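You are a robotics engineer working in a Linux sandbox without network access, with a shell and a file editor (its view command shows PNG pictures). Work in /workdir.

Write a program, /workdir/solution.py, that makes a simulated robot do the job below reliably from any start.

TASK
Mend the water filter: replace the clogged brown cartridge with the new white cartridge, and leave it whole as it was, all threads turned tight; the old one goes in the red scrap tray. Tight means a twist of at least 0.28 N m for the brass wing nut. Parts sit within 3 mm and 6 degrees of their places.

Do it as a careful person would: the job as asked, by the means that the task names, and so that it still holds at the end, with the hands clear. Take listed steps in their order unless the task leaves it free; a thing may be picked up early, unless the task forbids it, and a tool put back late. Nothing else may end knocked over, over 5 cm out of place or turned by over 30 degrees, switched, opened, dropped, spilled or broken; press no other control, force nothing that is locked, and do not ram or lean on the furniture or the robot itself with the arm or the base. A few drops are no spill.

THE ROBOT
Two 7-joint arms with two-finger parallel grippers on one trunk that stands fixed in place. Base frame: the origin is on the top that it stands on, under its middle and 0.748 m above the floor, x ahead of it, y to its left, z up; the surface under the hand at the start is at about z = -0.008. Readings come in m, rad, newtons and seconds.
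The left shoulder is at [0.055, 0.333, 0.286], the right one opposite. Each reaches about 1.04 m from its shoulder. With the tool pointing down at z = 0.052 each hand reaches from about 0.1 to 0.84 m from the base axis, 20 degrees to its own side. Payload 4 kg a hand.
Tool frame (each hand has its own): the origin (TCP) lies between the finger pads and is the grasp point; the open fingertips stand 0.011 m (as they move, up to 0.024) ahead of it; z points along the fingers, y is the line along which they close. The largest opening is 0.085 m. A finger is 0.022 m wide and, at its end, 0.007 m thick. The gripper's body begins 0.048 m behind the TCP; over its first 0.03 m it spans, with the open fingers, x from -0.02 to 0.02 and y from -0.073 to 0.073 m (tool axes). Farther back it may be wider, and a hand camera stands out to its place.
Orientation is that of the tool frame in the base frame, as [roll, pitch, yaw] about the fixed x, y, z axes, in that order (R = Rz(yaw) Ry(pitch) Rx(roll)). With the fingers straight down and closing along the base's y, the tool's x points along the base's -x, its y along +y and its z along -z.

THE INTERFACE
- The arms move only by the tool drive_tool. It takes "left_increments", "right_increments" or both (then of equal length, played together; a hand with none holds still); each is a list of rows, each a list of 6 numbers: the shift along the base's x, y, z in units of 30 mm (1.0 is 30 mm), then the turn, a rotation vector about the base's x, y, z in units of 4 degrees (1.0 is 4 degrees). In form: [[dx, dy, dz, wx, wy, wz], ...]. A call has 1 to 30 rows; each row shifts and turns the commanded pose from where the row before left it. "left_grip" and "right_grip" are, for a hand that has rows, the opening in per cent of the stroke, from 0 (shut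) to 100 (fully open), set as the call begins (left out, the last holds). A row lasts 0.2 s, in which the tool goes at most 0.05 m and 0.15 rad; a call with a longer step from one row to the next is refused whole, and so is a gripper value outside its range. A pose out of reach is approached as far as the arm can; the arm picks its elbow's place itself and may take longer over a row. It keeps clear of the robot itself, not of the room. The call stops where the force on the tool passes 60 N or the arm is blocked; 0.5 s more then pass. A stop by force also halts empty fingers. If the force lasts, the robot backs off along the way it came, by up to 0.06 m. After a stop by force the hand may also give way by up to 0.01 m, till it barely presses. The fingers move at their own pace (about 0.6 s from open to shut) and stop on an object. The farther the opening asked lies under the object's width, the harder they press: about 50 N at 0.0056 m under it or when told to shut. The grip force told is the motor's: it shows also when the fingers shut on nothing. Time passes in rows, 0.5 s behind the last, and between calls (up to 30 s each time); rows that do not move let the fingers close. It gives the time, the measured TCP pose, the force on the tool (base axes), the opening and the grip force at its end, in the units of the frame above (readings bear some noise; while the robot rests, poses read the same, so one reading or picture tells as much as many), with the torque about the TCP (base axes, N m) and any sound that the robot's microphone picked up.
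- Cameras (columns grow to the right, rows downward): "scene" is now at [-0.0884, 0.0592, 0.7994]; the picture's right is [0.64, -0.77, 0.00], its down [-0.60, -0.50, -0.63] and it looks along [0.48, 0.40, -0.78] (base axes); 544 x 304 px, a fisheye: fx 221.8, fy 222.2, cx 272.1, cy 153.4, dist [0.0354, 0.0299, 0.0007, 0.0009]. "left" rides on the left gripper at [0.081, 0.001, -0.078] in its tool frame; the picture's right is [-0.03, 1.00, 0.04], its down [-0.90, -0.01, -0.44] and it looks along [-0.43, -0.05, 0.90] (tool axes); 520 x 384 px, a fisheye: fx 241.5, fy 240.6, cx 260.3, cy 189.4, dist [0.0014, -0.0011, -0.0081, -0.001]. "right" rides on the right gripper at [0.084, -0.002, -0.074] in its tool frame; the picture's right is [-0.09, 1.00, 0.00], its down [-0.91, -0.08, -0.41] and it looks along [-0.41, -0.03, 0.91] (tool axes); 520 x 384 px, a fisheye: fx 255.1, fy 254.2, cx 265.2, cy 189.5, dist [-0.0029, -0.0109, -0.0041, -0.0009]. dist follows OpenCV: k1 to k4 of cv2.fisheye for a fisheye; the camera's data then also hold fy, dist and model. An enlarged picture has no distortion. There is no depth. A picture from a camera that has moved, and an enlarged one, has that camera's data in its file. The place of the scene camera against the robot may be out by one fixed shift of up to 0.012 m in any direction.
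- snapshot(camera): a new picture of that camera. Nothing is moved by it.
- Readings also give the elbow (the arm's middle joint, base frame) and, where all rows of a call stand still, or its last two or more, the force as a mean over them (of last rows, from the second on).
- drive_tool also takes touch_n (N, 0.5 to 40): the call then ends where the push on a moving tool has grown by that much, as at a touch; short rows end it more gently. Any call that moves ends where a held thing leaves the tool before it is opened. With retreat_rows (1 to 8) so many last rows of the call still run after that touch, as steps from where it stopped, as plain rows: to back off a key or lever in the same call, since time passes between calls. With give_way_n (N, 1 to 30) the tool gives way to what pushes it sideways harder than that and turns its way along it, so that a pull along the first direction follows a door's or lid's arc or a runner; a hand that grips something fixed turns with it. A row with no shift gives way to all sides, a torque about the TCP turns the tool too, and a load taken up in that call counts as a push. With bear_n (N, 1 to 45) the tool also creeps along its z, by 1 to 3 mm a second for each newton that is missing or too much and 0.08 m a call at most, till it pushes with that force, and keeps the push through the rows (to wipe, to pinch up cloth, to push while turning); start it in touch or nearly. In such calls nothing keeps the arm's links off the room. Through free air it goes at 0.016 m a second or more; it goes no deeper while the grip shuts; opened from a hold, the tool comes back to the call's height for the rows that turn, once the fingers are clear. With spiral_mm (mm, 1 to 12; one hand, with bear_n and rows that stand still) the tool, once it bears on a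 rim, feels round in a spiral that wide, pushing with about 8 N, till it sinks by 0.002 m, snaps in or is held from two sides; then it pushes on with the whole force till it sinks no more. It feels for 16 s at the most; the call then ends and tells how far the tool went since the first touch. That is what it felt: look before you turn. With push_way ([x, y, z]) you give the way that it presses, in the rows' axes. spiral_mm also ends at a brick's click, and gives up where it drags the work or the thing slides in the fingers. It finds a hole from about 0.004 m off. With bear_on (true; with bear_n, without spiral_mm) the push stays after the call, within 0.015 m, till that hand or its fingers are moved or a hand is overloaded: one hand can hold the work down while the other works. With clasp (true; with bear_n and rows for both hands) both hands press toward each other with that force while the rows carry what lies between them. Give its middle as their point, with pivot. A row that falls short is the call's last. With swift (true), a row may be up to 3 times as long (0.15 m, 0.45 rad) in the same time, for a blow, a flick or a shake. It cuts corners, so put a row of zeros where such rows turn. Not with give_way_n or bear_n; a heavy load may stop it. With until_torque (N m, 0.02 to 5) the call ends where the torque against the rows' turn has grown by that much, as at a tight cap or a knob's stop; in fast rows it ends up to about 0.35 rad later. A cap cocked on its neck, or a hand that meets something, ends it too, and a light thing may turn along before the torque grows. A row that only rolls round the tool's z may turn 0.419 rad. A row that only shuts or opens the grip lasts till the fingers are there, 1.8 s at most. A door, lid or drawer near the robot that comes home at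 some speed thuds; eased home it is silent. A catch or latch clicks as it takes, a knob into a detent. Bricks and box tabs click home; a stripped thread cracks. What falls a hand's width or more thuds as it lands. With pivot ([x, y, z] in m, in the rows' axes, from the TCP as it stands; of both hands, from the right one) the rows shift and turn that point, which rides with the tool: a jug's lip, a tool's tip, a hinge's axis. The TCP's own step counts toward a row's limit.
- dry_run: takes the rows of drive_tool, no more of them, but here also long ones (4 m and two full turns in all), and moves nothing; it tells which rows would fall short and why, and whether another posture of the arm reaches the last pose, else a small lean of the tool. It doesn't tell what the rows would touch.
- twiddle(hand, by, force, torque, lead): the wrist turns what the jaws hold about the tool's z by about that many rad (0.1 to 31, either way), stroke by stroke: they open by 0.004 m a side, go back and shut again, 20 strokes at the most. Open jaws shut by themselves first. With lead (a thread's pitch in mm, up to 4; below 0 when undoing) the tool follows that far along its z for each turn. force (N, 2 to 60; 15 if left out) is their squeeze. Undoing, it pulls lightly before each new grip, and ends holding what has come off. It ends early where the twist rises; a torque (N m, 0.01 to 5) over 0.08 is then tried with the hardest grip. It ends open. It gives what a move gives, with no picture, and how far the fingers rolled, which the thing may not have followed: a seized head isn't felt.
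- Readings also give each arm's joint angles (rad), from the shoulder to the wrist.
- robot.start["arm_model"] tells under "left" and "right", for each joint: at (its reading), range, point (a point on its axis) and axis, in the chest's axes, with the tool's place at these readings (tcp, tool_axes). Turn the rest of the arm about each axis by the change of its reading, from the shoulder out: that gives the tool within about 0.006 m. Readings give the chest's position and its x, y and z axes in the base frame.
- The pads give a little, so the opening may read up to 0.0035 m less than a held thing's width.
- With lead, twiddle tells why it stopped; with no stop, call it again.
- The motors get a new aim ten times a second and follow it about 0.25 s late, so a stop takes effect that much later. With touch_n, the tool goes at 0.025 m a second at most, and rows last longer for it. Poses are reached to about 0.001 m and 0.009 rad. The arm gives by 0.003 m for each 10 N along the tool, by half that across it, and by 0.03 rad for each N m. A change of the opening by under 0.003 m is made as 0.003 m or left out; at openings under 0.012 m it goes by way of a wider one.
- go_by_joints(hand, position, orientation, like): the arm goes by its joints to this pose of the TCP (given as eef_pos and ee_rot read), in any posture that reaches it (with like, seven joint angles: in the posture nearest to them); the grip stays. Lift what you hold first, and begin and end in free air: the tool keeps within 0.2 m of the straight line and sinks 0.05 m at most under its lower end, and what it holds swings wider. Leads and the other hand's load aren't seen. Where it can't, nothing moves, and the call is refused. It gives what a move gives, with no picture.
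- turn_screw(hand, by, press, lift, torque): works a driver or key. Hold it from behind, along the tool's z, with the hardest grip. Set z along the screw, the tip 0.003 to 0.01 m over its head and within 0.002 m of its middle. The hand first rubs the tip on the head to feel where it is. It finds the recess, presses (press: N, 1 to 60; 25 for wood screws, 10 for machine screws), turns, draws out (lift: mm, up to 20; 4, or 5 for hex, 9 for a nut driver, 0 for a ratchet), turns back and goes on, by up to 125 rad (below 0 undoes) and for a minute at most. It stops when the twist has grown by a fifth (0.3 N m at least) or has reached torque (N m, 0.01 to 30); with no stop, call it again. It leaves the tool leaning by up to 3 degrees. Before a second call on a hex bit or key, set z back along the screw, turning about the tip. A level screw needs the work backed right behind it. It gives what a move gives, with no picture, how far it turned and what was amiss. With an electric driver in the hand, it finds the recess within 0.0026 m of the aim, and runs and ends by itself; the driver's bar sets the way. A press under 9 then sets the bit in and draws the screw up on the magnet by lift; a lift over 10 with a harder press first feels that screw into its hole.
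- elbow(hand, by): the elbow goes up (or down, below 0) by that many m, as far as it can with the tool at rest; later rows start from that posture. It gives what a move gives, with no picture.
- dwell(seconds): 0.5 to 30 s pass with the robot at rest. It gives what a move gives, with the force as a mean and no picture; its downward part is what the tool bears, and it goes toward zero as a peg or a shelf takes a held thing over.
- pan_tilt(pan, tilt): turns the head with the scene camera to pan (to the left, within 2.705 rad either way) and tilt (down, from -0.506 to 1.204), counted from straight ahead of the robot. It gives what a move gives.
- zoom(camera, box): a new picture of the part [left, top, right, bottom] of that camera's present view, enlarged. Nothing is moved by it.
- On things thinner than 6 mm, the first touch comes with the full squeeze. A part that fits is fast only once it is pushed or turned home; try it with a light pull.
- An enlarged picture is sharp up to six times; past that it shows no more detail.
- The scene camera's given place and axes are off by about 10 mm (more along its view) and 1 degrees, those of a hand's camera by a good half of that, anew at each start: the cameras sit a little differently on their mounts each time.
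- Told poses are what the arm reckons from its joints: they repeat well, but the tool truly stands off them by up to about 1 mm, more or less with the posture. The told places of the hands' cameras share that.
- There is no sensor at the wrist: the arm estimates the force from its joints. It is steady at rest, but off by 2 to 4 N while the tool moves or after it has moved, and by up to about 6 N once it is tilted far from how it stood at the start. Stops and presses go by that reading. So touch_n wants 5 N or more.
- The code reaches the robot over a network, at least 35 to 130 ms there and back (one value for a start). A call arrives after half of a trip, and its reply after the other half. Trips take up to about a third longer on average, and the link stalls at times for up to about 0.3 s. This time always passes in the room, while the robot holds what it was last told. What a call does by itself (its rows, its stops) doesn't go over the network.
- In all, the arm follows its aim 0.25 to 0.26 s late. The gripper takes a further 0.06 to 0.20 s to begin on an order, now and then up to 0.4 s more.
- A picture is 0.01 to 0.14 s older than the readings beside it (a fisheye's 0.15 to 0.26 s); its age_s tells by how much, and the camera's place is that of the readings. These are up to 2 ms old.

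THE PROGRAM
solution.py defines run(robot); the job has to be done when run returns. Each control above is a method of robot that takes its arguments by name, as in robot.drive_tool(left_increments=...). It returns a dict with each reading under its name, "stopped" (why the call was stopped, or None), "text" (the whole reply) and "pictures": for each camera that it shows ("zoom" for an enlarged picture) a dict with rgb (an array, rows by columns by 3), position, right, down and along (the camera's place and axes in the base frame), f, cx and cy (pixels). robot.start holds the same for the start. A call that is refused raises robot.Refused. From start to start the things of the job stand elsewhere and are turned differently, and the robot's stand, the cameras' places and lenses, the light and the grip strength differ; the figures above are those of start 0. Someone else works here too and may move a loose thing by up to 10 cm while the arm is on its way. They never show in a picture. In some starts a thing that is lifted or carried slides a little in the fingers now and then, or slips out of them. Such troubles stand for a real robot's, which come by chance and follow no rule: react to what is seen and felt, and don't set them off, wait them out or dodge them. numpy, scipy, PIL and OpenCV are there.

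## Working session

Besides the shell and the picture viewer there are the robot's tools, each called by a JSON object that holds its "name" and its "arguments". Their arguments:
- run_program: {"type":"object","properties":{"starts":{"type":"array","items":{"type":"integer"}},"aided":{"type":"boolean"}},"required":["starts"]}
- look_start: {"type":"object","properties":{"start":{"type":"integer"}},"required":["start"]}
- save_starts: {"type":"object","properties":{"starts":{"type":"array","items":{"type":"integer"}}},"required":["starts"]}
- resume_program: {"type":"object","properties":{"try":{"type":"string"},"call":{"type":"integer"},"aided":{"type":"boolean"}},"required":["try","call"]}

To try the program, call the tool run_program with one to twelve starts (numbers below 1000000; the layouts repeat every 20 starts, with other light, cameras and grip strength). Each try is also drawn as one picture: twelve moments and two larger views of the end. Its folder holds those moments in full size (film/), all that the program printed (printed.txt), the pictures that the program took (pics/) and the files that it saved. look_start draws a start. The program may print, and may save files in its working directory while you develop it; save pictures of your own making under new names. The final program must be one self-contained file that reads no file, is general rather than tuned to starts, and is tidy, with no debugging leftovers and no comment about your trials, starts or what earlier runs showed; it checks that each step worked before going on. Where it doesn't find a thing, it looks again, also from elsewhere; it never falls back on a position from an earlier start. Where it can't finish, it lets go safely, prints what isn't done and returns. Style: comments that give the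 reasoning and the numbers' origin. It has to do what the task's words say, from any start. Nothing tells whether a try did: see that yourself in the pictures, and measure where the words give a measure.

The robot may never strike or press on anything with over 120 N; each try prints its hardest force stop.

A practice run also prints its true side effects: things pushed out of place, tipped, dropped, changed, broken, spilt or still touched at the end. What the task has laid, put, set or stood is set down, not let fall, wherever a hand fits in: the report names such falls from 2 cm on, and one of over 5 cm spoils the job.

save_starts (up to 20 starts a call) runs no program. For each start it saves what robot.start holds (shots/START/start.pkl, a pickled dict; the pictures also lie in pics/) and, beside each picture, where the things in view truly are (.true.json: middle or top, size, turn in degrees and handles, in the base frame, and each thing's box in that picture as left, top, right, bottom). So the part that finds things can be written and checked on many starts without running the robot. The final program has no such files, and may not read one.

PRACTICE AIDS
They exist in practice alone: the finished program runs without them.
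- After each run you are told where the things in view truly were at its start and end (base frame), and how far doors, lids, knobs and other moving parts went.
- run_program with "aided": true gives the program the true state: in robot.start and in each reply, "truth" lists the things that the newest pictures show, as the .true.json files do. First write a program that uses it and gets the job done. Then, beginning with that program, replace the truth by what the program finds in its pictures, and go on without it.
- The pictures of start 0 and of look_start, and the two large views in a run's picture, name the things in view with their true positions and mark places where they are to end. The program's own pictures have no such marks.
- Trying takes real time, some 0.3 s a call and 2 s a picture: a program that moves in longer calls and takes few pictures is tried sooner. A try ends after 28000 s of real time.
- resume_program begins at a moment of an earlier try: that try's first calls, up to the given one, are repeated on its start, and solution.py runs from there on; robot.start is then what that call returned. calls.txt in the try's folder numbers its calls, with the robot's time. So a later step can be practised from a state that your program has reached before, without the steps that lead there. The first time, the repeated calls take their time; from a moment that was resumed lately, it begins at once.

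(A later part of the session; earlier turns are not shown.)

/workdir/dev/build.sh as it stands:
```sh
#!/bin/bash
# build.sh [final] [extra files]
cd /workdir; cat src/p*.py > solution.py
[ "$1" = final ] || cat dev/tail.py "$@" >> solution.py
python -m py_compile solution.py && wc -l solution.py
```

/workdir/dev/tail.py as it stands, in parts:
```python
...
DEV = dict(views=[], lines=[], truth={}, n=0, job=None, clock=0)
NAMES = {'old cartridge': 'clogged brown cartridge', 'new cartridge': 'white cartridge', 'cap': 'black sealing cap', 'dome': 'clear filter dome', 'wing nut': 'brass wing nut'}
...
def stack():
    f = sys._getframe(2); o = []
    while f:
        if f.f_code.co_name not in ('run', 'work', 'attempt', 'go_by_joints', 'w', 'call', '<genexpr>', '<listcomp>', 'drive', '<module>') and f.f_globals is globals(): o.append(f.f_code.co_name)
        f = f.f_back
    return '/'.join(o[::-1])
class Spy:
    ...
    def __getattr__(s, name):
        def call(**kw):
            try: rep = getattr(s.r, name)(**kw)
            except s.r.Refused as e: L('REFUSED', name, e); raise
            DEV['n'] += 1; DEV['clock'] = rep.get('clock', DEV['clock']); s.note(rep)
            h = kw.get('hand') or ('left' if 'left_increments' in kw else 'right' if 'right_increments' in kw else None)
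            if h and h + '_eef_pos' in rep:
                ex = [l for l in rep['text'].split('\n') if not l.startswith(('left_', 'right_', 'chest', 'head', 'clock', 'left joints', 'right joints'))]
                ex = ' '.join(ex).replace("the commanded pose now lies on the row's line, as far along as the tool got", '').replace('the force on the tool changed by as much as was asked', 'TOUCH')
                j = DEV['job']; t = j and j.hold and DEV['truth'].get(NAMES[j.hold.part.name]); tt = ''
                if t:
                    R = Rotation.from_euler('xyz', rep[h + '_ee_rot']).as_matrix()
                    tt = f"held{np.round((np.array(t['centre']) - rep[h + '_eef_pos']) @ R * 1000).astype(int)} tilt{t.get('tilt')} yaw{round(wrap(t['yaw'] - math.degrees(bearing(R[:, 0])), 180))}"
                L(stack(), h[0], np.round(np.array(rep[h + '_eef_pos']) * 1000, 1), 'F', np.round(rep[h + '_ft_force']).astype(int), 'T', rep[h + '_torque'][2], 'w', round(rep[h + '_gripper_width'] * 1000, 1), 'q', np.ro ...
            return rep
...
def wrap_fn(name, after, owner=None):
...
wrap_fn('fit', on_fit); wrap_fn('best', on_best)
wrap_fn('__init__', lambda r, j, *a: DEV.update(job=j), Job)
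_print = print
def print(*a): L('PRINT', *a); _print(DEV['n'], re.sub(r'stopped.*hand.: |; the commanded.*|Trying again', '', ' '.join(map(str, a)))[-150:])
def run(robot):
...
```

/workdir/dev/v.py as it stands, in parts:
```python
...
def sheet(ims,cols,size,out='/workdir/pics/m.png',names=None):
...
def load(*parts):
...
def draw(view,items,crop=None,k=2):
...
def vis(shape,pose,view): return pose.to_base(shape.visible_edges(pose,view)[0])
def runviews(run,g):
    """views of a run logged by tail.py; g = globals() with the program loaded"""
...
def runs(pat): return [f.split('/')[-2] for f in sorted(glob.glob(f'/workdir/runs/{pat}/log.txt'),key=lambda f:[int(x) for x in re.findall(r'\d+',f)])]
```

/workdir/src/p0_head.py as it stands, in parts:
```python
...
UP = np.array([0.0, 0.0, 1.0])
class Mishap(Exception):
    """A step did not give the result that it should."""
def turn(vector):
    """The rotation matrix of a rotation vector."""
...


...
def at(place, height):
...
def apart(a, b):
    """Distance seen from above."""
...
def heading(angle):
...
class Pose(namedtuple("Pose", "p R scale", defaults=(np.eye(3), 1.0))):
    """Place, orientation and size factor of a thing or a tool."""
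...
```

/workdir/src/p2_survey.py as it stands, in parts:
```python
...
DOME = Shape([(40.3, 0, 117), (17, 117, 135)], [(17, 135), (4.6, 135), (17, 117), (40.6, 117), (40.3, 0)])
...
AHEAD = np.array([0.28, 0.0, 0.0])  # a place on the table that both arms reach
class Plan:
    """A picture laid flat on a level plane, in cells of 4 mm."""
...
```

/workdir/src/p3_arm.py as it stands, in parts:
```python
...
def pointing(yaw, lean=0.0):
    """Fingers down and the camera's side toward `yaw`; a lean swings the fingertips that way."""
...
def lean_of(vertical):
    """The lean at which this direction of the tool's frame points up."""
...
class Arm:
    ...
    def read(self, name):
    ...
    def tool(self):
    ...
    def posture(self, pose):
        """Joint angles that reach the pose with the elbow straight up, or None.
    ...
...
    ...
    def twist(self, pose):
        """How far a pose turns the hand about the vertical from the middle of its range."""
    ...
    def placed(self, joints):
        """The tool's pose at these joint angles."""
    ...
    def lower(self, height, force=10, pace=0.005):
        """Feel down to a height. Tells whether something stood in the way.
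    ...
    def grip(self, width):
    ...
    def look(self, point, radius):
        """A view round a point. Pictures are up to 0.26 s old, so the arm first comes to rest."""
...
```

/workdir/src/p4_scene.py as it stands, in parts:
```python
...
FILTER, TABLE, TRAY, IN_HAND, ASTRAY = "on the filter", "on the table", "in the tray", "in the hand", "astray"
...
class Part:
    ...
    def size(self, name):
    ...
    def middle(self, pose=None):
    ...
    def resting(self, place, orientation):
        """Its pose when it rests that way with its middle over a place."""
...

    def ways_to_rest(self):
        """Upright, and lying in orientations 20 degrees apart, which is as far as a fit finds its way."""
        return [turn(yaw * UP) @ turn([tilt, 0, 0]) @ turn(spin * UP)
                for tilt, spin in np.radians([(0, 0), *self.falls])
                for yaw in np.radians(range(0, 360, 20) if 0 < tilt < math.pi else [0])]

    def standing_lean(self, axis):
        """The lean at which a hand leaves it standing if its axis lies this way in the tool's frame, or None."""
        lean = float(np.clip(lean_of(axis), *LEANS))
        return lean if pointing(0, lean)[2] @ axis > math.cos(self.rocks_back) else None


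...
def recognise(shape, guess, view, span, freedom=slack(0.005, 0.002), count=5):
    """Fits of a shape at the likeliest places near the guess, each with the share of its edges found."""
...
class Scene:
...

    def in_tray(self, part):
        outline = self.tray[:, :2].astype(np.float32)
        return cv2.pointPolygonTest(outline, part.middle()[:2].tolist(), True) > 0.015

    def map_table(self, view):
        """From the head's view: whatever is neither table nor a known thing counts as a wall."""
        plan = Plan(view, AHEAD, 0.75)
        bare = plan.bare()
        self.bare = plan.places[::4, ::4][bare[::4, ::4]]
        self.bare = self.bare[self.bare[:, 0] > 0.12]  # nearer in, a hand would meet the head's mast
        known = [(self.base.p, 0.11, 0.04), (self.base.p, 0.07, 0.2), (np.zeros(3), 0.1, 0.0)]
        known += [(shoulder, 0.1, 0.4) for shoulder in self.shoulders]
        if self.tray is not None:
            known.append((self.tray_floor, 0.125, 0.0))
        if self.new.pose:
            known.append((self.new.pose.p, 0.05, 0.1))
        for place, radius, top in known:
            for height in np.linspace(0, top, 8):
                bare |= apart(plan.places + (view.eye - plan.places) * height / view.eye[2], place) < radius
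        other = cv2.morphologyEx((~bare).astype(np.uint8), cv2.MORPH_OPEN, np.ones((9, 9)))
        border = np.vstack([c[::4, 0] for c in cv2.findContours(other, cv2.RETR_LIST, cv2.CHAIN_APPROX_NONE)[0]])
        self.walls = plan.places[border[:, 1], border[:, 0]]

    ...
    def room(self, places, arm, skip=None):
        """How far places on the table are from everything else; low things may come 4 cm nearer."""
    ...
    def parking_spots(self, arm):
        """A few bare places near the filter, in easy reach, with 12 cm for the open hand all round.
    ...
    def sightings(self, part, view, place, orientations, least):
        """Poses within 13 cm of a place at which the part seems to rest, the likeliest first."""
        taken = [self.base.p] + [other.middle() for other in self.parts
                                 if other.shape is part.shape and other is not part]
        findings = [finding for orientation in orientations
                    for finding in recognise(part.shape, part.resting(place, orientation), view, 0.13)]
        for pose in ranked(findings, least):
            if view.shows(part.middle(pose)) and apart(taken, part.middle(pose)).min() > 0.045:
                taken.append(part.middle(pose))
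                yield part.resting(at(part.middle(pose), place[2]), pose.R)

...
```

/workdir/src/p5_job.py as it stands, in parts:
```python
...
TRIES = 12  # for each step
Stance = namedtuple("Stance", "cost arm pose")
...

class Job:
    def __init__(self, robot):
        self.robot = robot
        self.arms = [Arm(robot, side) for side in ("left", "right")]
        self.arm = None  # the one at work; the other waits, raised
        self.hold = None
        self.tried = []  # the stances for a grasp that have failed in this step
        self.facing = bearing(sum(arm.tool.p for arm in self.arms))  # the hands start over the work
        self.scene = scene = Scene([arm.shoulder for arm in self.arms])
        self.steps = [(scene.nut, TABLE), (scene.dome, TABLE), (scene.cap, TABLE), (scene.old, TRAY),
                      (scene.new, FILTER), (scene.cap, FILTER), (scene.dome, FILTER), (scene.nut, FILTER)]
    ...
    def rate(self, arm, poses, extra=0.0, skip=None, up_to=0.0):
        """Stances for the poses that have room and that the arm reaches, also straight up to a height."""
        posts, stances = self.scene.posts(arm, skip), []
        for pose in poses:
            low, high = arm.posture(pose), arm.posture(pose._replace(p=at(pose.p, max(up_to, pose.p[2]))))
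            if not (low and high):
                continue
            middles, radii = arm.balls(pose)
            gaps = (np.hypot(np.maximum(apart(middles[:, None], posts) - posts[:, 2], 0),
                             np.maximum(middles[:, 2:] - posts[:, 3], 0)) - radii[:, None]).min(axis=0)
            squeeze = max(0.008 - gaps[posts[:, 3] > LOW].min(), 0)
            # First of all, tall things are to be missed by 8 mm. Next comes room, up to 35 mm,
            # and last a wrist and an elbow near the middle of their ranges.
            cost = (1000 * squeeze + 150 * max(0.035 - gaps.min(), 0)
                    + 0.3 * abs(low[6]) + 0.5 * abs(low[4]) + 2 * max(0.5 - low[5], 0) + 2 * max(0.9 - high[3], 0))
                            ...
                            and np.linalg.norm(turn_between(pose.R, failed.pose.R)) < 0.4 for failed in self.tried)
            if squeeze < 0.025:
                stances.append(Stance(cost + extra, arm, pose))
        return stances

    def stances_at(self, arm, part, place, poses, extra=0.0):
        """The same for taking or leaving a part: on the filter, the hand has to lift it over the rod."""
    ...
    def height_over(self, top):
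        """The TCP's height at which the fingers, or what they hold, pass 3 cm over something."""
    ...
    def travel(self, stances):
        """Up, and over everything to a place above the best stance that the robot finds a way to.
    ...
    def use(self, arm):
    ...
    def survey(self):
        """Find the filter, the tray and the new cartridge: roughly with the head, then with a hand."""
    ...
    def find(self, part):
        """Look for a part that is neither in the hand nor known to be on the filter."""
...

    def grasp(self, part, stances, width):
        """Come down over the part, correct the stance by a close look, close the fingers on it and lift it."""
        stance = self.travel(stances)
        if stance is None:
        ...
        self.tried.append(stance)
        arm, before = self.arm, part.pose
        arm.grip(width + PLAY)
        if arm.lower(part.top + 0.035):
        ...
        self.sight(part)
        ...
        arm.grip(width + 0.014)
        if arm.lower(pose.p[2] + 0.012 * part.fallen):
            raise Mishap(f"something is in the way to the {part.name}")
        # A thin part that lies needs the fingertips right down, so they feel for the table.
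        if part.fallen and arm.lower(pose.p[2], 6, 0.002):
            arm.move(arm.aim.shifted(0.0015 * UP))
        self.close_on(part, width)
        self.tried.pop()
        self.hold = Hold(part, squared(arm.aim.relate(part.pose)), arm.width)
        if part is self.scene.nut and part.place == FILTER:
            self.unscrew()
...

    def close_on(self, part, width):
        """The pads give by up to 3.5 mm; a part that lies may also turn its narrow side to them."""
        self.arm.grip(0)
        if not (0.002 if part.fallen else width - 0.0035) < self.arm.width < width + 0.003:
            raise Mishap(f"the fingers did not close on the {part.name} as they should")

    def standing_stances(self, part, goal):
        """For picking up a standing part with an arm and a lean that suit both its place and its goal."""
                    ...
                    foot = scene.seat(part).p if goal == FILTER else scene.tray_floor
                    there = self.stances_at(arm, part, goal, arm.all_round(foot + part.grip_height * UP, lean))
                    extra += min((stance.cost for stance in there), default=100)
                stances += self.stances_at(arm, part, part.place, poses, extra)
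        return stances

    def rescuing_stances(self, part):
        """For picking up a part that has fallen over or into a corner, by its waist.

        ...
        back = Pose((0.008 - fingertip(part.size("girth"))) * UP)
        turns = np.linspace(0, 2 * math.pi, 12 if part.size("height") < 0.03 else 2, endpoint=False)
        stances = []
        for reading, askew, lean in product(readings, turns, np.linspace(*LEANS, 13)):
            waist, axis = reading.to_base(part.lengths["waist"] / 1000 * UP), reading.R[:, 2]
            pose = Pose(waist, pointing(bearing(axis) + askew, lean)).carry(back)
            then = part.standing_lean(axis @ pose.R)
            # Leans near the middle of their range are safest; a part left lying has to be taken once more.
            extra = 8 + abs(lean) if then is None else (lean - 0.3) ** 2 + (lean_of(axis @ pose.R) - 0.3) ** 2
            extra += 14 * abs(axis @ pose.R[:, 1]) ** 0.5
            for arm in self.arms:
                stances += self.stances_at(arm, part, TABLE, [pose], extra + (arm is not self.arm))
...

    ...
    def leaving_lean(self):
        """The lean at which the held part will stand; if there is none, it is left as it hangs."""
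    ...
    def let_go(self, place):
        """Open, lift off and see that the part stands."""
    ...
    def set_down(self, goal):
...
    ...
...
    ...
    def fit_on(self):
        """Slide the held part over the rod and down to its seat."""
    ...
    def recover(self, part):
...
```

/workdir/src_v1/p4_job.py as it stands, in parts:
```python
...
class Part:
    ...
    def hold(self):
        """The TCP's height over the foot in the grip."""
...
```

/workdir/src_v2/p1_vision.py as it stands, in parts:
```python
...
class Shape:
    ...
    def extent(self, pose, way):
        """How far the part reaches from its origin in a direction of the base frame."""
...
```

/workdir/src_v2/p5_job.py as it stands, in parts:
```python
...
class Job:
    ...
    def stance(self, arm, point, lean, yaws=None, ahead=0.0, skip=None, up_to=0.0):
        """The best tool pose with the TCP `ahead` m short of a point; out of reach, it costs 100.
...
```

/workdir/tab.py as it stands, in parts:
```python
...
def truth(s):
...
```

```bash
            self.sight(part)

    def set_down(self, goal):
        """Carry the part to the tray or a free place, and lower it till it is felt to land."""
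        arm, scene, part = self.arm, self.scene, self.hold.part
        if goal == TRAY:
            self.find_tray()
            foot = self.bring(TRAY, [(scene.tray_floor, 0)])
        else:
            foot = self.bring(TABLE, scene.parking_spots(arm))
            if scene.update(self.overlook(foot)):
                foot = self.bring(TABLE, scene.parking_spots(arm))
        doubt = 0.008 if self.check_hold() else 0.025  # of how far down the part hangs
        if not arm.lower(foot[2] + part.grip_height + 0.05):
            down = foot[2] + self.line_up(foot + 0.04 * UP)
            landed = arm.lower(down + 0.005) or arm.lower(down - doubt - 0.004, 6, 0.002)
            if landed and arm.tool.p[2] < down + doubt:
                return self.let_go(goal)
        scene.bare = scene.bare[apart(scene.bare, foot) > 0.06]
        raise Mishap(f"the {part.name} found no footing")

    def scrap(self):
        """Stand the held part in the tray, and see that nobody has moved the tray away meanwhile."""
        part = self.hold.part
        self.set_down(TRAY)
        self.find_tray()
        if not self.scene.in_tray(part):
            raise Mishap(f"the {part.name} is not in the tray")

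    def fit_on(self):
        """Slide the held part over the rod and down to its seat."""
        arm, scene, part = self.arm, self.scene, self.hold.part
        seat = self.bring(FILTER, [(scene.seat(part).p, 0)])
        rest = scene.rod_top - THREAD_START if part is scene.nut else seat[2]
        # It is lined up 8 mm over the rod's tip; the dome once more where the tip nears its hole.
        for entry in sorted({0, part.size("entry")}):
            if entry and arm.lower(arm.aim.p[2] - entry + 0.004):
                raise Mishap(f"the {part.name} caught on something")
            if not self.check_hold() or part is scene.nut and not self.holds_squarely():
                raise Mishap(f"the {part.name} sits badly in the fingers")
            hang = self.line_up(at(seat, scene.rod_top - entry + 0.008))
        for _ in range(2):
            if not arm.lower(rest + hang + 0.004, 10, 0.003):
                arm.lower(rest + hang - 0.008, 10, 0.002)
            if arm.tool.p[2] - hang < rest + 0.0015:
                break
            arm.drive(rows=5, bear_n=12, spiral_mm=4)
            arm.aim = arm.tool
        else:
            raise Mishap(f"the {part.name} does not go down")
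        part.place = FILTER
        if part is scene.nut:
            self.screw_down(seat[2] + hang)
        self.let_go(FILTER)
        if abs(part.pose.p[2] - seat[2]) > 0.0025:
            raise Mishap(f"the {part.name} is not on its seat")

    # ------------------------------------------------------------ the thread

    def holds_squarely(self):
        """Whether the nut's axis is near enough to the tool's for the hand to turn it."""
        return self.hold.pose.tilt > math.pi - 0.04 and apart(self.hold.pose.p, (0, 0)) < 0.0015

    def regrip(self, angle):
        """Open past the wings, go back by half a turn and take the hub again."""
        self.arm.grip(0.05)
        self.arm.spin(angle)
        self.close_on(self.scene.nut, self.scene.nut.size("grip"))

    def nut_is_free(self):
        """Pull by 4 mm: a free nut follows, while on its thread it holds the arm back with about 12 N."""
        arm, before = self.arm, self.arm.aim.p[2]
        arm.drive(0.004 * UP, rows=2)
        free = arm.tool.p[2] - before > 0.0032
        if not free:
            arm.drive(-0.004 * UP, rows=2)
        return free

    def unscrew(self):
        """In strokes of half a turn, as the elbow swings wide in longer ones. The thread has about 7 turns."""
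        arm = self.arm
        for _ in range(24):
            stroke = max(math.pi / 2 - arm.twist(arm.aim), 0.2)
            arm.spin(stroke, PITCH * stroke / (2 * math.pi))
            if self.nut_is_free():
                return
            self.regrip(-math.pi)
        raise Mishap("the wing nut does not come off")

    def nut_is_tight(self):
        """Turn on in small steps and read the twist at rest, against what the open hand reads.

        A seated nut takes 1.5 N m more for each radian, so a step adds less than 0.1 N m."""
        arm, nut = self.arm, self.scene.nut
        arm.grip(0.05)
        idle = arm.read("torque")[2]
        self.close_on(nut, nut.size("grip"))
        for _ in range(12):
            arm.spin(-0.05)
            if arm.read("torque")[2] - idle > TIGHT:
                return True
        return False

    def screw_down(self, seated):
        arm = self.arm
        for _ in range(30):
            if arm.twist(arm.aim) < 0.2 - math.pi / 2:
                self.regrip(math.pi)
            stroke = math.pi / 2 + arm.twist(arm.aim)
            sink = min(PITCH * stroke / (2 * math.pi), max(arm.aim.p[2] - seated, 0))
            if arm.spin(-stroke, -sink, until_torque=0.4) and self.nut_is_tight():
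                return
        raise Mishap("the wing nut does not get tight")

    # ------------------------------------------------------------ all in order

    def recover(self, part):
        """After a mishap: keep what is still carried; else open and rise, and trust nothing about the part."""
        arm = self.arm
        arm.drive()
        if part.place == IN_HAND and arm.width > max(self.hold.width - 0.004, 0.0015):
            return
        if self.hold:
            part.pose = arm.tool.carry(self.hold.pose)
        part.place, self.hold = ASTRAY, None
        arm.grip(max(arm.width + 0.01, part.size("grip") + 0.02))
        self.rise(self.scene.rod_top)

    def attempt(self, part, goal):
        """One try at a step; tells whether it is done. A part that is still in the hand after a mishap,
        or can't be taken as it rests, is first stood on a free place."""
        scene = self.scene
        if not self.hold:
            if part.place != FILTER:
                self.find(part)
            if part.place == goal == TABLE and part.pose.tilt < 0.1 and scene.room(part.middle(), self.arm, part) > 0.08:
                return True
            stances = [] if part.fallen else self.standing_stances(part, goal)
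            if part.place == FILTER or stances and len(self.tried) < 3:
                self.grasp(part, stances, part.size("grip"))
                if goal == FILTER:
                    self.fit_on()
                elif goal == TRAY:
                    self.scrap()
            else:
                self.grasp(part, self.rescuing_stances(part), part.size("girth"))
                self.tried.clear()
        if self.hold:
            self.set_down(TABLE)
        return part.place == goal

    def move(self, part, goal):
        """Do a step, as often as it takes."""
        self.tried, troubled = [], False
        for _ in range(TRIES):
            try:
                if troubled:
                    self.recover(part)
                troubled = False
                if self.attempt(part, goal):
                    return
            except Mishap as mishap:
                print(f"Trying again: {mishap}")
                troubled = True
        raise Mishap(f"the {part.name} could not be put {goal}")

    def work(self):
        self.survey()
        while self.steps:
            self.move(*self.steps[0])
            self.steps.pop(0)
        self.use(None)


def run(robot):
    Job(robot).work()
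E
python - <<'E'
def sub(f,a,b):
    s=open(f).read(); assert s.count(a)==1,(f,a,s.count(a)); open(f,'w').write(s.replace(a,b))
sub('/workdir/src/p0_head.py','from collections import namedtuple\n','from collections import namedtuple\nfrom itertools import islice, product\n')
f='/workdir/src/p3_arm.py'
sub(f,'''class Arm:
    """One arm''','''def squared(held):
    """A part's pose in the tool's frame once the pads have pushed it to their middle and square to them."""
    axis = held.R[:, 2]
    held = Pose(np.zeros(3), turn(np.cross(axis, axis * [1, 0, 1]))).carry(held)
    return held._replace(p=held.p * [1, 0, 1])


class Arm:
    """One arm''')
sub(f,'''    def balls(self, pose):''','''    def all_round(self, point, lean):
        """Poses with the TCP at a point, turned about the vertical through the wrist's whole range."""
        return [Pose(point, pointing(bearing(point - self.shoulder) + twist, lean))
                for twist in np.linspace(-2.4, 2.4, 25)]

    def balls(self, pose):''')
E
head -c 300 src/p1_vision.py | cat -A | head -3; tail -c 60 src/p3_arm.py | cat -A
```

```text
# ---------------------------------------------------------------- shapes$
$
def points_on(lines, eye):$
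rated:$
            self.mount = seen.relate(first.camera)$
$
$
```

```bash
cd /workdir && wc -l src/*.py && grep -n "def " src/p3_arm.py | tr -s ' ' | cut -c1-60 | tr '\n' ';' && tail -c 120 src/p5_job.py && for f in src/p*.py; do echo $f $(head -n2 $f | cat -A | cut -c1-10 | tr '\n' ' ') '...' $(tail -n3 $f | cat -A | cut -c1-10| tr '\n' ' '); done
```

```text
   87 src/p0_head.py
  276 src/p1_vision.py
   71 src/p2_survey.py
  213 src/p3_arm.py
  221 src/p4_scene.py
  546 src/p5_job.py
 1414 total
16:def pointing(yaw, lean=0.0):;21:def lean_of(vertical):;26:def squared(held):;36: def __init__(self, robot, side):;47: def read(self, name):;51: def tool(self):;55: def width(self):;58: def posture(self, pose):;76: def all_round(self, point, lean):;81: def balls(self, pose):;88: def raised(self, pose, height):;93: def twist(self, pose):;97: def placed(self, joints):;106: def way_to(self, pose):;110: def swing(self, pose, splits=2):;124: def go_by_joints(self, pose):;137: def drive(self, shift=(0, 0, 0), rotation=(0, 0, 0), ro;159: def move(self, pose, pace=0.02, **options):;165: def spin(self, angle, rise=0.0, pace=0.4, **options):;169: def lower(self, height, force=10, pace=0.005):;182: def grip(self, width):;185: def look(self, point, radius):;195: def calibrate(self):; self.move(*self.steps[0])
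            self.steps.pop(0)
        self.use(None)


def run(robot):
    Job(robot).work()
src/p0_head.py """Replace import mat ... return $ $
src/p1_vision.py # -------- $ ... return $ $
src/p2_survey.py # -------- $ ... return $ $
src/p3_arm.py # -------- $ ... $ $
src/p4_scene.py $ $ ... sh re
src/p5_job.py $ $ ... $ def run(ro Job(ro
```

```bash
cd /workdir && cat > dev/ed.py <<'E'
def sub(f,a,b):
    import glob
    f=glob.glob(f'/workdir/src/p{f}*.py')[0] if isinstance(f,int) else f
    s=open(f).read(); assert s.count(a)==1,(f,a,s.count(a)); open(f,'w').write(s.replace(a,b))
def between(f,a,b,new):
    import glob
    f=glob.glob(f'/workdir/src/p{f}*.py')[0] if isinstance(f,int) else f
    s=open(f).read(); assert s.count(a)==1,(a,s.count(a)); i=s.index(a); j=s.index(b,i) if b else len(s); open(f,'w').write(s[:i]+new+s[j:])
E
sed -i '1,2d' src/p4_scene.py
cd dev && python - <<'E'
from ed import *
sub(0,'from itertools','from contextlib import suppress\nfrom itertools')
between(4,'    def in_tray(self','    def map_table','''    def in_tray(self, part):
        """Whether all of the part is inside the tray's rim."""
        to_sides = (self.tray + np.roll(self.tray, 1, axis=0)) / 2 - self.tray.mean(axis=0)
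        return all((part.pose.p - self.tray_floor) @ way + part.shape.extent(part.pose, way) < way @ way
                   for way in to_sides)

''')
between(5,'    def attempt(self',None,'''    def may_stay(self, part, goal):
        """Whether a part that was found loose happens to be as well off as this step would leave it."""
        if goal == TRAY:
            return self.scene.in_tray(part)
        return goal == TABLE and part.pose.tilt < 0.1 and self.scene.room(part.middle(), self.arm, part) > 0.08

    def attempt(self, part, goal):
        """One try at a step. A part that is still in the hand after a mishap,
        or can't be taken as it rests, is only stood on a free place."""
        if self.hold:
            return self.set_down(TABLE)
        if part.place != FILTER:
            self.find(part)
            if self.may_stay(part, goal):
                part.place = goal
                return
        stances = [] if part.fallen else self.standing_stances(part, goal)
        if part.place == TABLE and (not stances or len(self.tried) > 2):
            self.grasp(part, self.rescuing_stances(part), part.size("girth"))
            return self.set_down(TABLE)
        self.grasp(part, stances, part.size("grip"))
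        if goal == FILTER:
            self.fit_on()
        elif goal == TRAY:
            self.scrap()
        else:
            self.set_down(TABLE)

    def move(self, part, goal):
        """Do a step, in as many tries as it takes."""
        self.tried, troubled = [], False
        for _ in range(TRIES):
            try:
                if troubled:
                    self.recover(part)
                troubled = False
                self.attempt(part, goal)
                if part.place == goal:
                    return
            except Mishap as mishap:
                print(f"Trying again: {mishap}")
                troubled = True
        raise Mishap(f"the {part.name} could not be put {goal}")

    def work(self):
        self.survey()
        while self.steps:
            self.move(*self.steps[0])
            self.steps.pop(0)

    def withdraw(self):
        """Leave with empty, raised hands. A part that can't be carried to a free place is lowered where it is."""
        with suppress(Mishap):
            if self.hold:
                self.recover(self.hold.part)
            if self.hold:
                self.set_down(TABLE)
        with suppress(Mishap):
            if self.hold:
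                self.arm.lower(self.scene.table)
                self.let_go(ASTRAY)
        with suppress(Mishap):
            self.use(None)


def run(robot):
    job = Job(robot)
    try:
        job.work()
        print("The filter is mended, and the old cartridge is in the tray.")
    except (Mishap, robot.Refused) as reason:
        print(f"Giving up: {reason}")
        print("Not done: " + ", ".join(f"{part.name} {goal}" for part, goal in job.steps))
    job.withdraw()
''')
sub(5,"        self.tried.pop()\n","        self.tried.clear()\n")
sub('tail.py',"if f.f_code.co_name not in ('run', 'work', 'attempt',","if f.f_code.co_name not in ('run', 'work', 'attempt', 'travel', 'bring_x', 'move_x',")
sub('tail.py',"wrap_fn('__init__'","""def on_inspect(r, j, part, guesses):
    t = DEV['truth'][NAMES[part.name]]
    L('   INSPECT', r, part.name, part.place, 'guess', np.round(part.middle(guesses[0]) * 1000), 'err', np.round((part.middle() - t['centre']) * 1000), 'tilt', round(math.degrees(part.pose.tilt)), 'true', t['centre'], t.get('tilt'))
wrap_fn('inspect', on_inspect, Job)
def on_travel(r, j, stances):
    if not r or 'hover' not in stack(): L('   STANCE', len(stances), r and (round(r.cost, 1), r.arm.side, 'lean', round(lean_of(r.pose.R[2]), 2), 'twist', round(r.arm.twist(r.pose), 2)))
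wrap_fn('travel', on_travel, Job)
wrap_fn('__init__'""")
sub('tail.py',"L('REFUSED', name, e); raise","L('REFUSED', stack(), kw.get('hand'), np.round(kw.get('position', 0), 3), np.round(kw.get('like', 0), 1), str(e)[:30]); raise")
sub('tail.py',"def print(*a): L('PRINT', *a); _print(DEV['n'],","def print(*a): L('PRINT', *a); DEV.get('quiet') and 'Trying' in str(a) or _print(DEV['n'],")
sub('tail.py',"|Trying again'","|Trying again|, and the old.*|Not done.*'")
E
cat > drop.py <<'E'
# fault injection (dev only): let each part fall once per step somewhere on its way
DEV['quiet'] = True
_bring, _move = Job.bring, Job.move
def move_x(j, part, goal):
    DEV['drops'] = DROPS.get((part.name, goal), 1); n = DEV['n']
    if 'rng' not in DEV: DEV['rng'] = np.random.default_rng(int(abs(j.arms[0].mount.p[0]) * 1e7) + SEED)
    try: _move(j, part, goal)
    finally: L('STEP', part.name, goal, 'calls', DEV['n'] - n)
def bring_x(j, place, spots):
    spots = list(spots)
    if DEV['drops']:
        DEV['drops'] -= 1; g = DEV['rng']; arm = j.arm; part = j.hold.part
        a = j.scene.base.p if place == TRAY else arm.aim.p
        p = at(a + g.uniform(0, 1) * (spots[0][0] - a), j.height_over(j.scene.rod_top))
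        if j.travel(j.rate(arm, arm.all_round(p, j.leaving_lean() + g.uniform(-.5, .5)))):
            arm.grip(arm.width + .02); arm.grip(0); arm.look(at(p, 0), .17)
            t = DEV['truth'][NAMES[part.name]]; L('DROP', part.name, 'from', np.round(p, 3), 'to', t['centre'], 'tilt', t.get('tilt'), 'r', round(float(apart(t['centre'], j.scene.base.p)), 3))
            raise Mishap('injected')
    return _bring(j, place, spots)
Job.bring, Job.move = bring_x, move_x
DROPS = {}; SEED = 0
E
./build.sh dev/drop.py && python - <<'E'
from v import *
load()
class R: pass
r=R(); r.start=pickle.load(open('/workdir/shots/9/start.pkl','rb'))
j=Job(r)
for arm in j.arms:
    P=arm.placed(arm.read('joint angles')); print((P.p-arm.tool.p), np.abs(P.R-arm.tool.R).max())
    pose=Pose(np.array([.3,0,.1]),pointing(.3,.7)); Q=arm.placed(arm.posture(pose)); print(Q.p-pose.p,np.abs(Q.R-pose.R).max(), lean_of(pose.R[2]))
L,vs=runviews('019_start109',globals())
s=j.scene; s.base=Pose(*L['base']); s.tray=L['tray']; s.walls=L['walls']; s.bare=L['bare'][L['bare'][:,0]>.12]
v=[v for v in vs if v.n==150][0]
for p in s.parts: p.place,p.pose=v.parts[p.name][0],Pose(*v.parts[p.name][1])
import time;t=time.time()
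print([ (s.dome.middle(p).round(3),round(p.tilt,2)) for p in s.sightings(s.dome,v,at(s.dome.middle(),s.table),s.dome.ways_to_rest(),.4)],time.time()-t)
s.dome.pose=next(s.sightings(s.dome,v,at(s.dome.middle(),s.table),s.dome.ways_to_rest(),.4))
t=time.time()
for st in sorted(j.rescuing_stances(s.dome),key=lambda s:s.cost)[:5]: print(round(st.cost,1),st.arm.side,st.pose.p,lean_of(st.pose.R[2]))
print(time.time()-t,[list(s.parking_spots(a)) for a in j.arms])
E
```

```text
1540 solution.py
[ 0.0056 -0.0004 -0.0013] 0.0006326575578387009
[-0. -0.  0.] 4.440892098500626e-16 0.7
[ 0.0018 -0.0008  0.    ] 0.0014410858719236105
[ 0. -0. -0.] 2.220446049250313e-16 0.7
[] 4.929832696914673Traceback (most recent call last):
  File "<stdin>", line 15, in <module>
StopIteration
```

```bash
cd /workdir/dev && cat >> v.py <<'E'
def job_at(run,n,g):
    """a Job as it stood at view n of a run"""
    class R: pass
    r=R(); r.start=pickle.load(open(f'/workdir/shots/{int(run.split("start")[1])%20}/start.pkl','rb'))
    j=g['Job'](r); L,vs=runviews(run,g); s=j.scene; P=g['Pose']
    s.base=P(*L['base']); s.tray=L['tray']; s.walls=L['walls']; s.bare=L['bare']
    v=[v for v in vs if v.n==n][0]
    for p in s.parts: p.place,p.pose=v.parts[p.name][0],P(*v.parts[p.name][1])
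    return j,s,v,vs
E
python - <<'E'
from v import *
load()
j,s,v,vs=job_at('019_start109',150,globals())
d=s.dome; t=v.truth['clear filter dome']; print(t['centre'],d.middle())
ims=[];n=[]
F=[f for w in d.ways_to_rest() for f in recognise(DOME,d.resting(at(t['centre'],s.table),w),v,.02)]
G=[f for w in d.ways_to_rest() for f in recognise(DOME,d.resting(at(d.middle(),s.table),w),v,.13)]
for A in (F,G):
  for p,sh in sorted(A,key=lambda f:-f[1])[:3]:
    print(d.middle(p),p.R[:,2],sh); ims.append(draw(v,[vis(DOME,p,v)])); n.append(round(sh,2))
sheet(ims,3,500,names=n)
E
```

```text
[0.531, 0.217, 0.035] [0.4425 0.2415 0.0621]
[0.5325 0.2177 0.0384] [ 0.9662 -0.2576  0.    ] 0.8330301642417908
[0.542  0.2073 0.0356] [0.0144 0.9999 0.    ] 0.3543437123298645
[0.5227 0.2193 0.033 ] [ 0.9756 -0.2194  0.    ] 0.3349112272262573
[0.5425 0.2072 0.0356] [0.0057 1.     0.    ] 0.3561215102672577
[0.5653 0.3677 0.0344] [-0.996  -0.0889  0.    ] 0.3454541862010956
[0.5418 0.1994 0.0354] [ 0.0104 -0.9999  0.    ] 0.33682796359062195
```

View /workdir/pics/m.png

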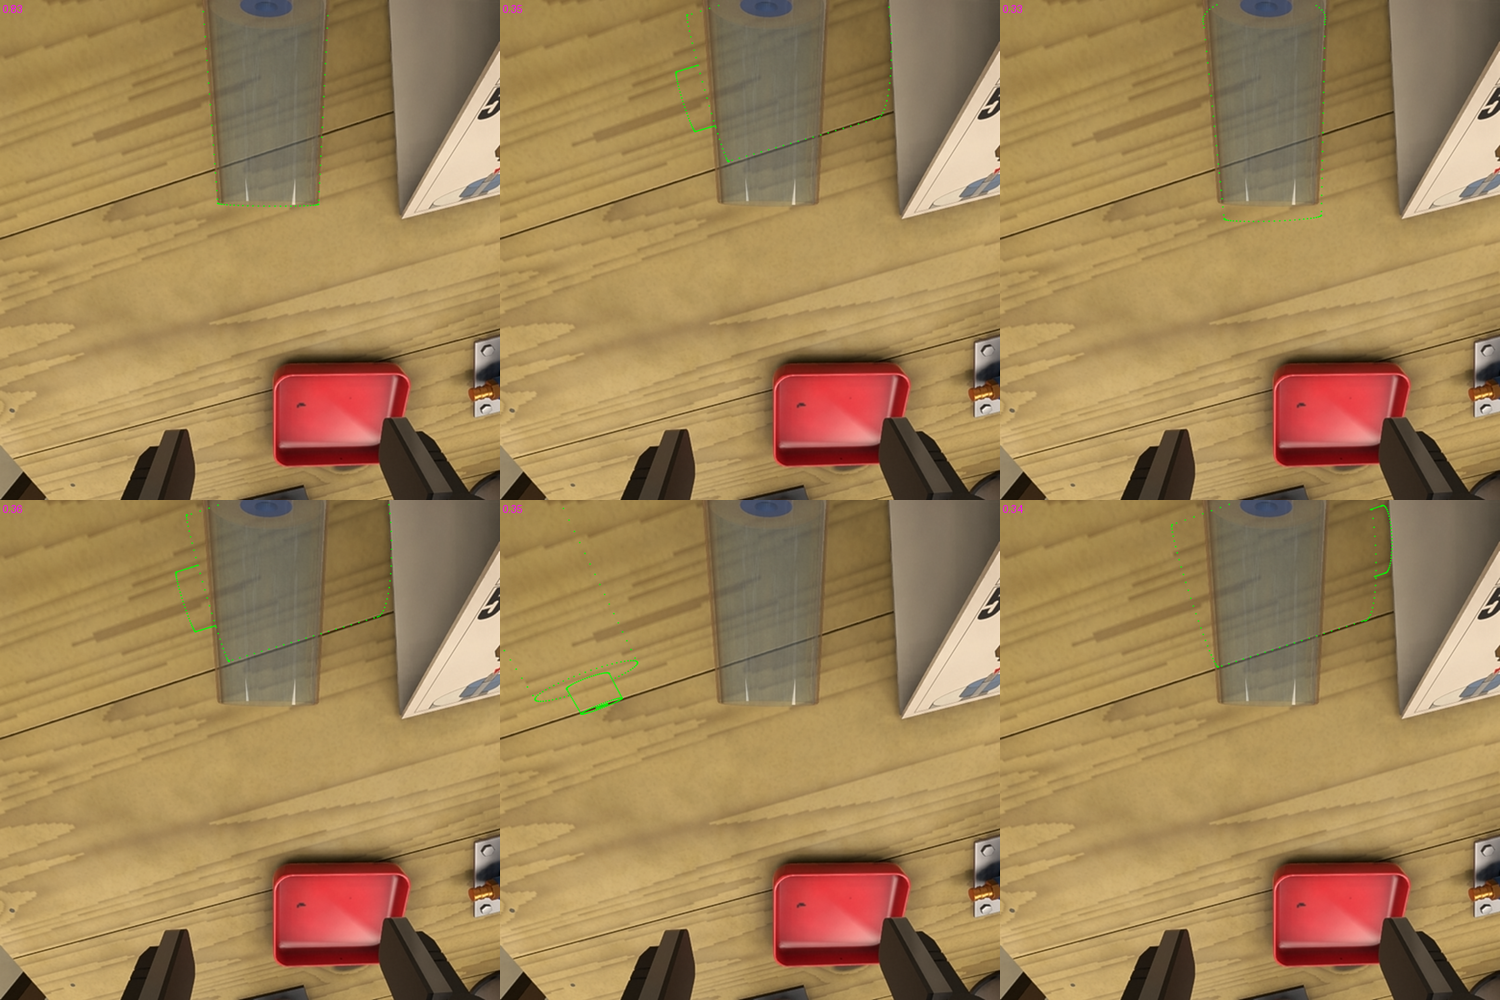

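```bash
cd /workdir/dev && python - <<'E'
from ed import *
between(4,'    def ways_to_rest','    def standing_lean','''    def ways_to_rest(self):
        """Upright, and lying turned all round in steps that move its ends by 6 mm: a fit finds its way from 3 mm."""
        steps = round(math.pi * math.hypot(self.size("height"), 2 * self.size("radius")) / 0.006)
        return [turn(yaw * UP) @ turn([tilt, 0, 0]) @ turn(spin * UP)
                for tilt, spin in np.radians([(0, 0), *self.falls])
                for yaw in np.linspace(0, 2 * math.pi, steps if 0 < tilt < math.pi else 1, endpoint=False)]

''')
sub(4,"recognise(part.shape, part.resting(place, orientation), view, 0.13)]","recognise(part.shape, part.resting(place, orientation), view, 0.13, count=3)]")
E
python - <<'E'
from v import *
import time
load()
for run,n,name in (('019_start109',150,'dome'),('019_start112',94,'nut'),('019_start113',342,'nut')):
    j,s,v,vs=job_at(run,n,globals()); d=getattr(s,name); t=time.time()
    S=list(s.sightings(d,v,at(d.middle(),s.table),d.ways_to_rest(),.5))
    print([(d.middle(p).round(3),round(p.tilt,2)) for p in S],time.time()-t)
    d.pose=S[0];t=time.time()
    for st in sorted(j.rescuing_stances(d),key=lambda s:s.cost)[:4]: print(round(st.cost,1),st.arm.side,st.pose.p,round(lean_of(st.pose.R[2]),2),d.standing_lean(d.pose.R[:,2]@st.pose.R), round(d.pose.R[:,2]@st.pose.R[:,1],2))
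    print(time.time()-t)
E
```

```text
[(array([0.533, 0.218, 0.036]), 1.57), (array([0.549, 0.288, 0.036]), 1.57)] 19.34792470932007
15.0 right [0.5814 0.2046 0.0467] 0.77 None 0.0
15.0 right [0.5799 0.205  0.0449] 0.93 None 0.0
15.1 right [0.5786 0.2054 0.0428] 1.09 None 0.0
15.3 right [0.5777 0.2056 0.0406] 1.25 None 0.0
0.05981779098510742
[(array([ 0.201, -0.055,  0.003]), 2.15)] 13.514667987823486
16.8 right [ 0.2004 -0.0552  0.0151] -0.33 None 0.0
16.9 left [ 0.2027 -0.0557  0.0157] -0.18 None 0.0
17.1 right [ 0.2027 -0.0557  0.0157] -0.18 None 0.0
27.2 left [ 0.2004 -0.0552  0.0151] -0.33 None 0.0
0.35819411277770996
[(array([ 0.235, -0.019,  0.003]), 1.57)] 15.27422308921814
9.6 right [ 0.237  -0.0208  0.0173] -0.18 None 0.0
9.7 right [ 0.2385 -0.0226  0.0176] -0.02 None 0.0
9.7 right [ 0.2356 -0.019   0.0168] -0.33 None 0.0
12.0 right [ 0.2342 -0.0174  0.0158] -0.49 None 0.0
0.34583306312561035
```

```bash
cd /workdir/dev && cat > maps.py <<'E'
from v import *
import sys
load()
ims=[];n=[]
for pat in sys.argv[1:]:
  for run in runs(pat):
    L,vs=runviews(run,globals())
    P=Plan(vs[0],AHEAD,.75); im=cv2.resize(np.clip(P.rgb,0,255).astype(np.uint8),None,fx=2,fy=2)
    px=lambda p:tuple(((np.array(p)[:2]-P.places[0,0,:2])/.002).astype(int))
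    for w in L['walls']: cv2.circle(im,px(w),2,(255,0,0),-1)
    t=L['truth'].get('leaflet')
    if t:
        a=math.radians(t['yaw']); c=np.array(t['centre'])
        cv2.polylines(im,[np.array([px(c+i*t['size'][0]/2*heading(a)+k*t['size'][1]/2*heading(a+math.pi/2)) for i,k in((1,1),(1,-1),(-1,-1),(-1,1))])],True,(0,255,0),2)
    ims.append(im[::-1,::-1].transpose(1,0,2)[20:600]); n.append(run)
sheet(ims,3,500,names=n)
E
python maps.py 019_start10[049] 019_start11[123]
```

```text
(no output)
```

View /workdir/pics/m.png

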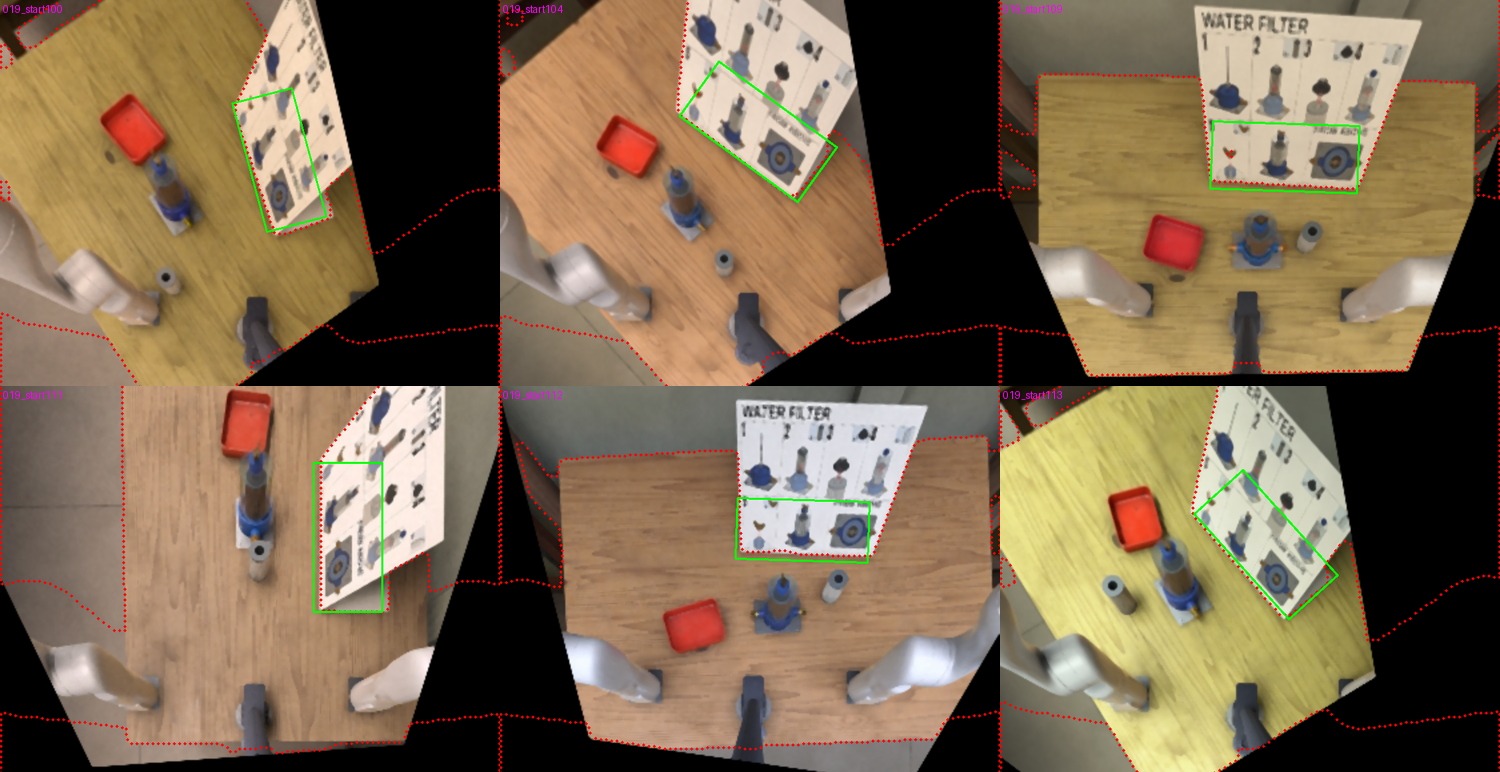

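```bash
cd /workdir/dev && python - <<'E'
from ed import *
sub(5,'''            if squeeze < 0.025:
                stances.append(Stance(cost + extra, arm, pose))
''','''            stances.append(Stance(cost + extra, arm, pose))
''')
sub(5,'"""Stances for the poses that have room and that the arm reaches, also straight up to a height."""','"""Stances for those of the poses that the arm reaches, also straight up to a height."""')
sub(5,'''

class Job:''','''

def cheapest(stances):
    return min((stance.cost for stance in stances), default=100)


class Job:''')
sub(5,'''                    there = self.stances_at(arm, part, goal, arm.all_round(foot + part.grip_height * UP, lean))
                    extra += min((stance.cost for stance in there), default=100)
''','''                    there = arm.all_round(foot + part.grip_height * UP, lean)
                    extra += cheapest(self.stances_at(arm, part, goal, there))
''')
sub(5,'''        turns = np.linspace(0, 2 * math.pi, 12 if part.size("height") < 0.03 else 2, endpoint=False)
        stances = []
''','''        small, stances = part.size("height") < 0.03, []
        turns = np.linspace(0, 2 * math.pi, 12 if small else 2, endpoint=False)
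''')
sub(5,'''            then = part.standing_lean(axis @ pose.R)
            # Leans near the middle of their range are safest; a part left lying has to be taken once more.
            extra = 8 + abs(lean) if then is None else (lean - 0.3) ** 2 + (lean_of(axis @ pose.R) - 0.3) ** 2
            extra += 14 * abs(axis @ pose.R[:, 1]) ** 0.5
''','''            axis = axis @ pose.R
            if axis[2] > -0.1 and not small:  # the hand would come through the part
                continue
            # Leans near the middle of their range are safest; a part left lying has to be taken once more.
            extra = (lean - 0.3) ** 2 + (lean_of(axis) - 0.3) ** 2
            if part.standing_lean(axis) is None:
                extra = 10 + abs(lean)
            extra += 10 * math.sqrt(abs(axis[1]))
''')
sub(5,'''    def grasp(self, part, stances, width):
        """Come down over the part, correct the stance by a close look, close the fingers on it and lift it."""
''','''    def grasp(self, part, stances, rescue=False):
        """Come down over the part, correct the stance by a close look, close the fingers on it and lift it."""
''')
sub(5,"        arm, before = self.arm, part.pose\n","        arm, before, width = self.arm, part.pose, part.size(\"girth\" if rescue else \"grip\")\n")
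sub(5,"0.012 * part.fallen","0.012 * rescue")
sub(5,"if part.fallen and arm.lower","if rescue and arm.lower")
sub(5,"        self.close_on(part, width)\n","        self.close_on(part, width, rescue)\n")
sub(5,'''    def close_on(self, part, width):
        """The pads give by up to 3.5 mm; a part that lies may also turn its narrow side to them."""''','''    def close_on(self, part, width, rescue=False):
        """The pads give by up to 3.5 mm; in a rescue, the part may also turn its narrow side to them."""''')
sub(5,"(0.002 if part.fallen else","(0.002 if rescue else")
between(5,"        stances = [] if part.fallen else self.standing_stances","        if goal == FILTER:\n            self.fit_on",'''        self.grasp(part, self.standing_stances(part, goal))
''')
sub(5,'''                part.place = goal
                return
''','''                part.place = goal
                return
            rescues = self.rescuing_stances(part)
            if part.fallen or cheapest(self.standing_stances(part, TABLE)) > cheapest(rescues) + 15:
                self.grasp(part, rescues, rescue=True)
                return self.set_down(TABLE)
''')
E
./build.sh dev/drop.py
```

```text
1548 solution.py
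```

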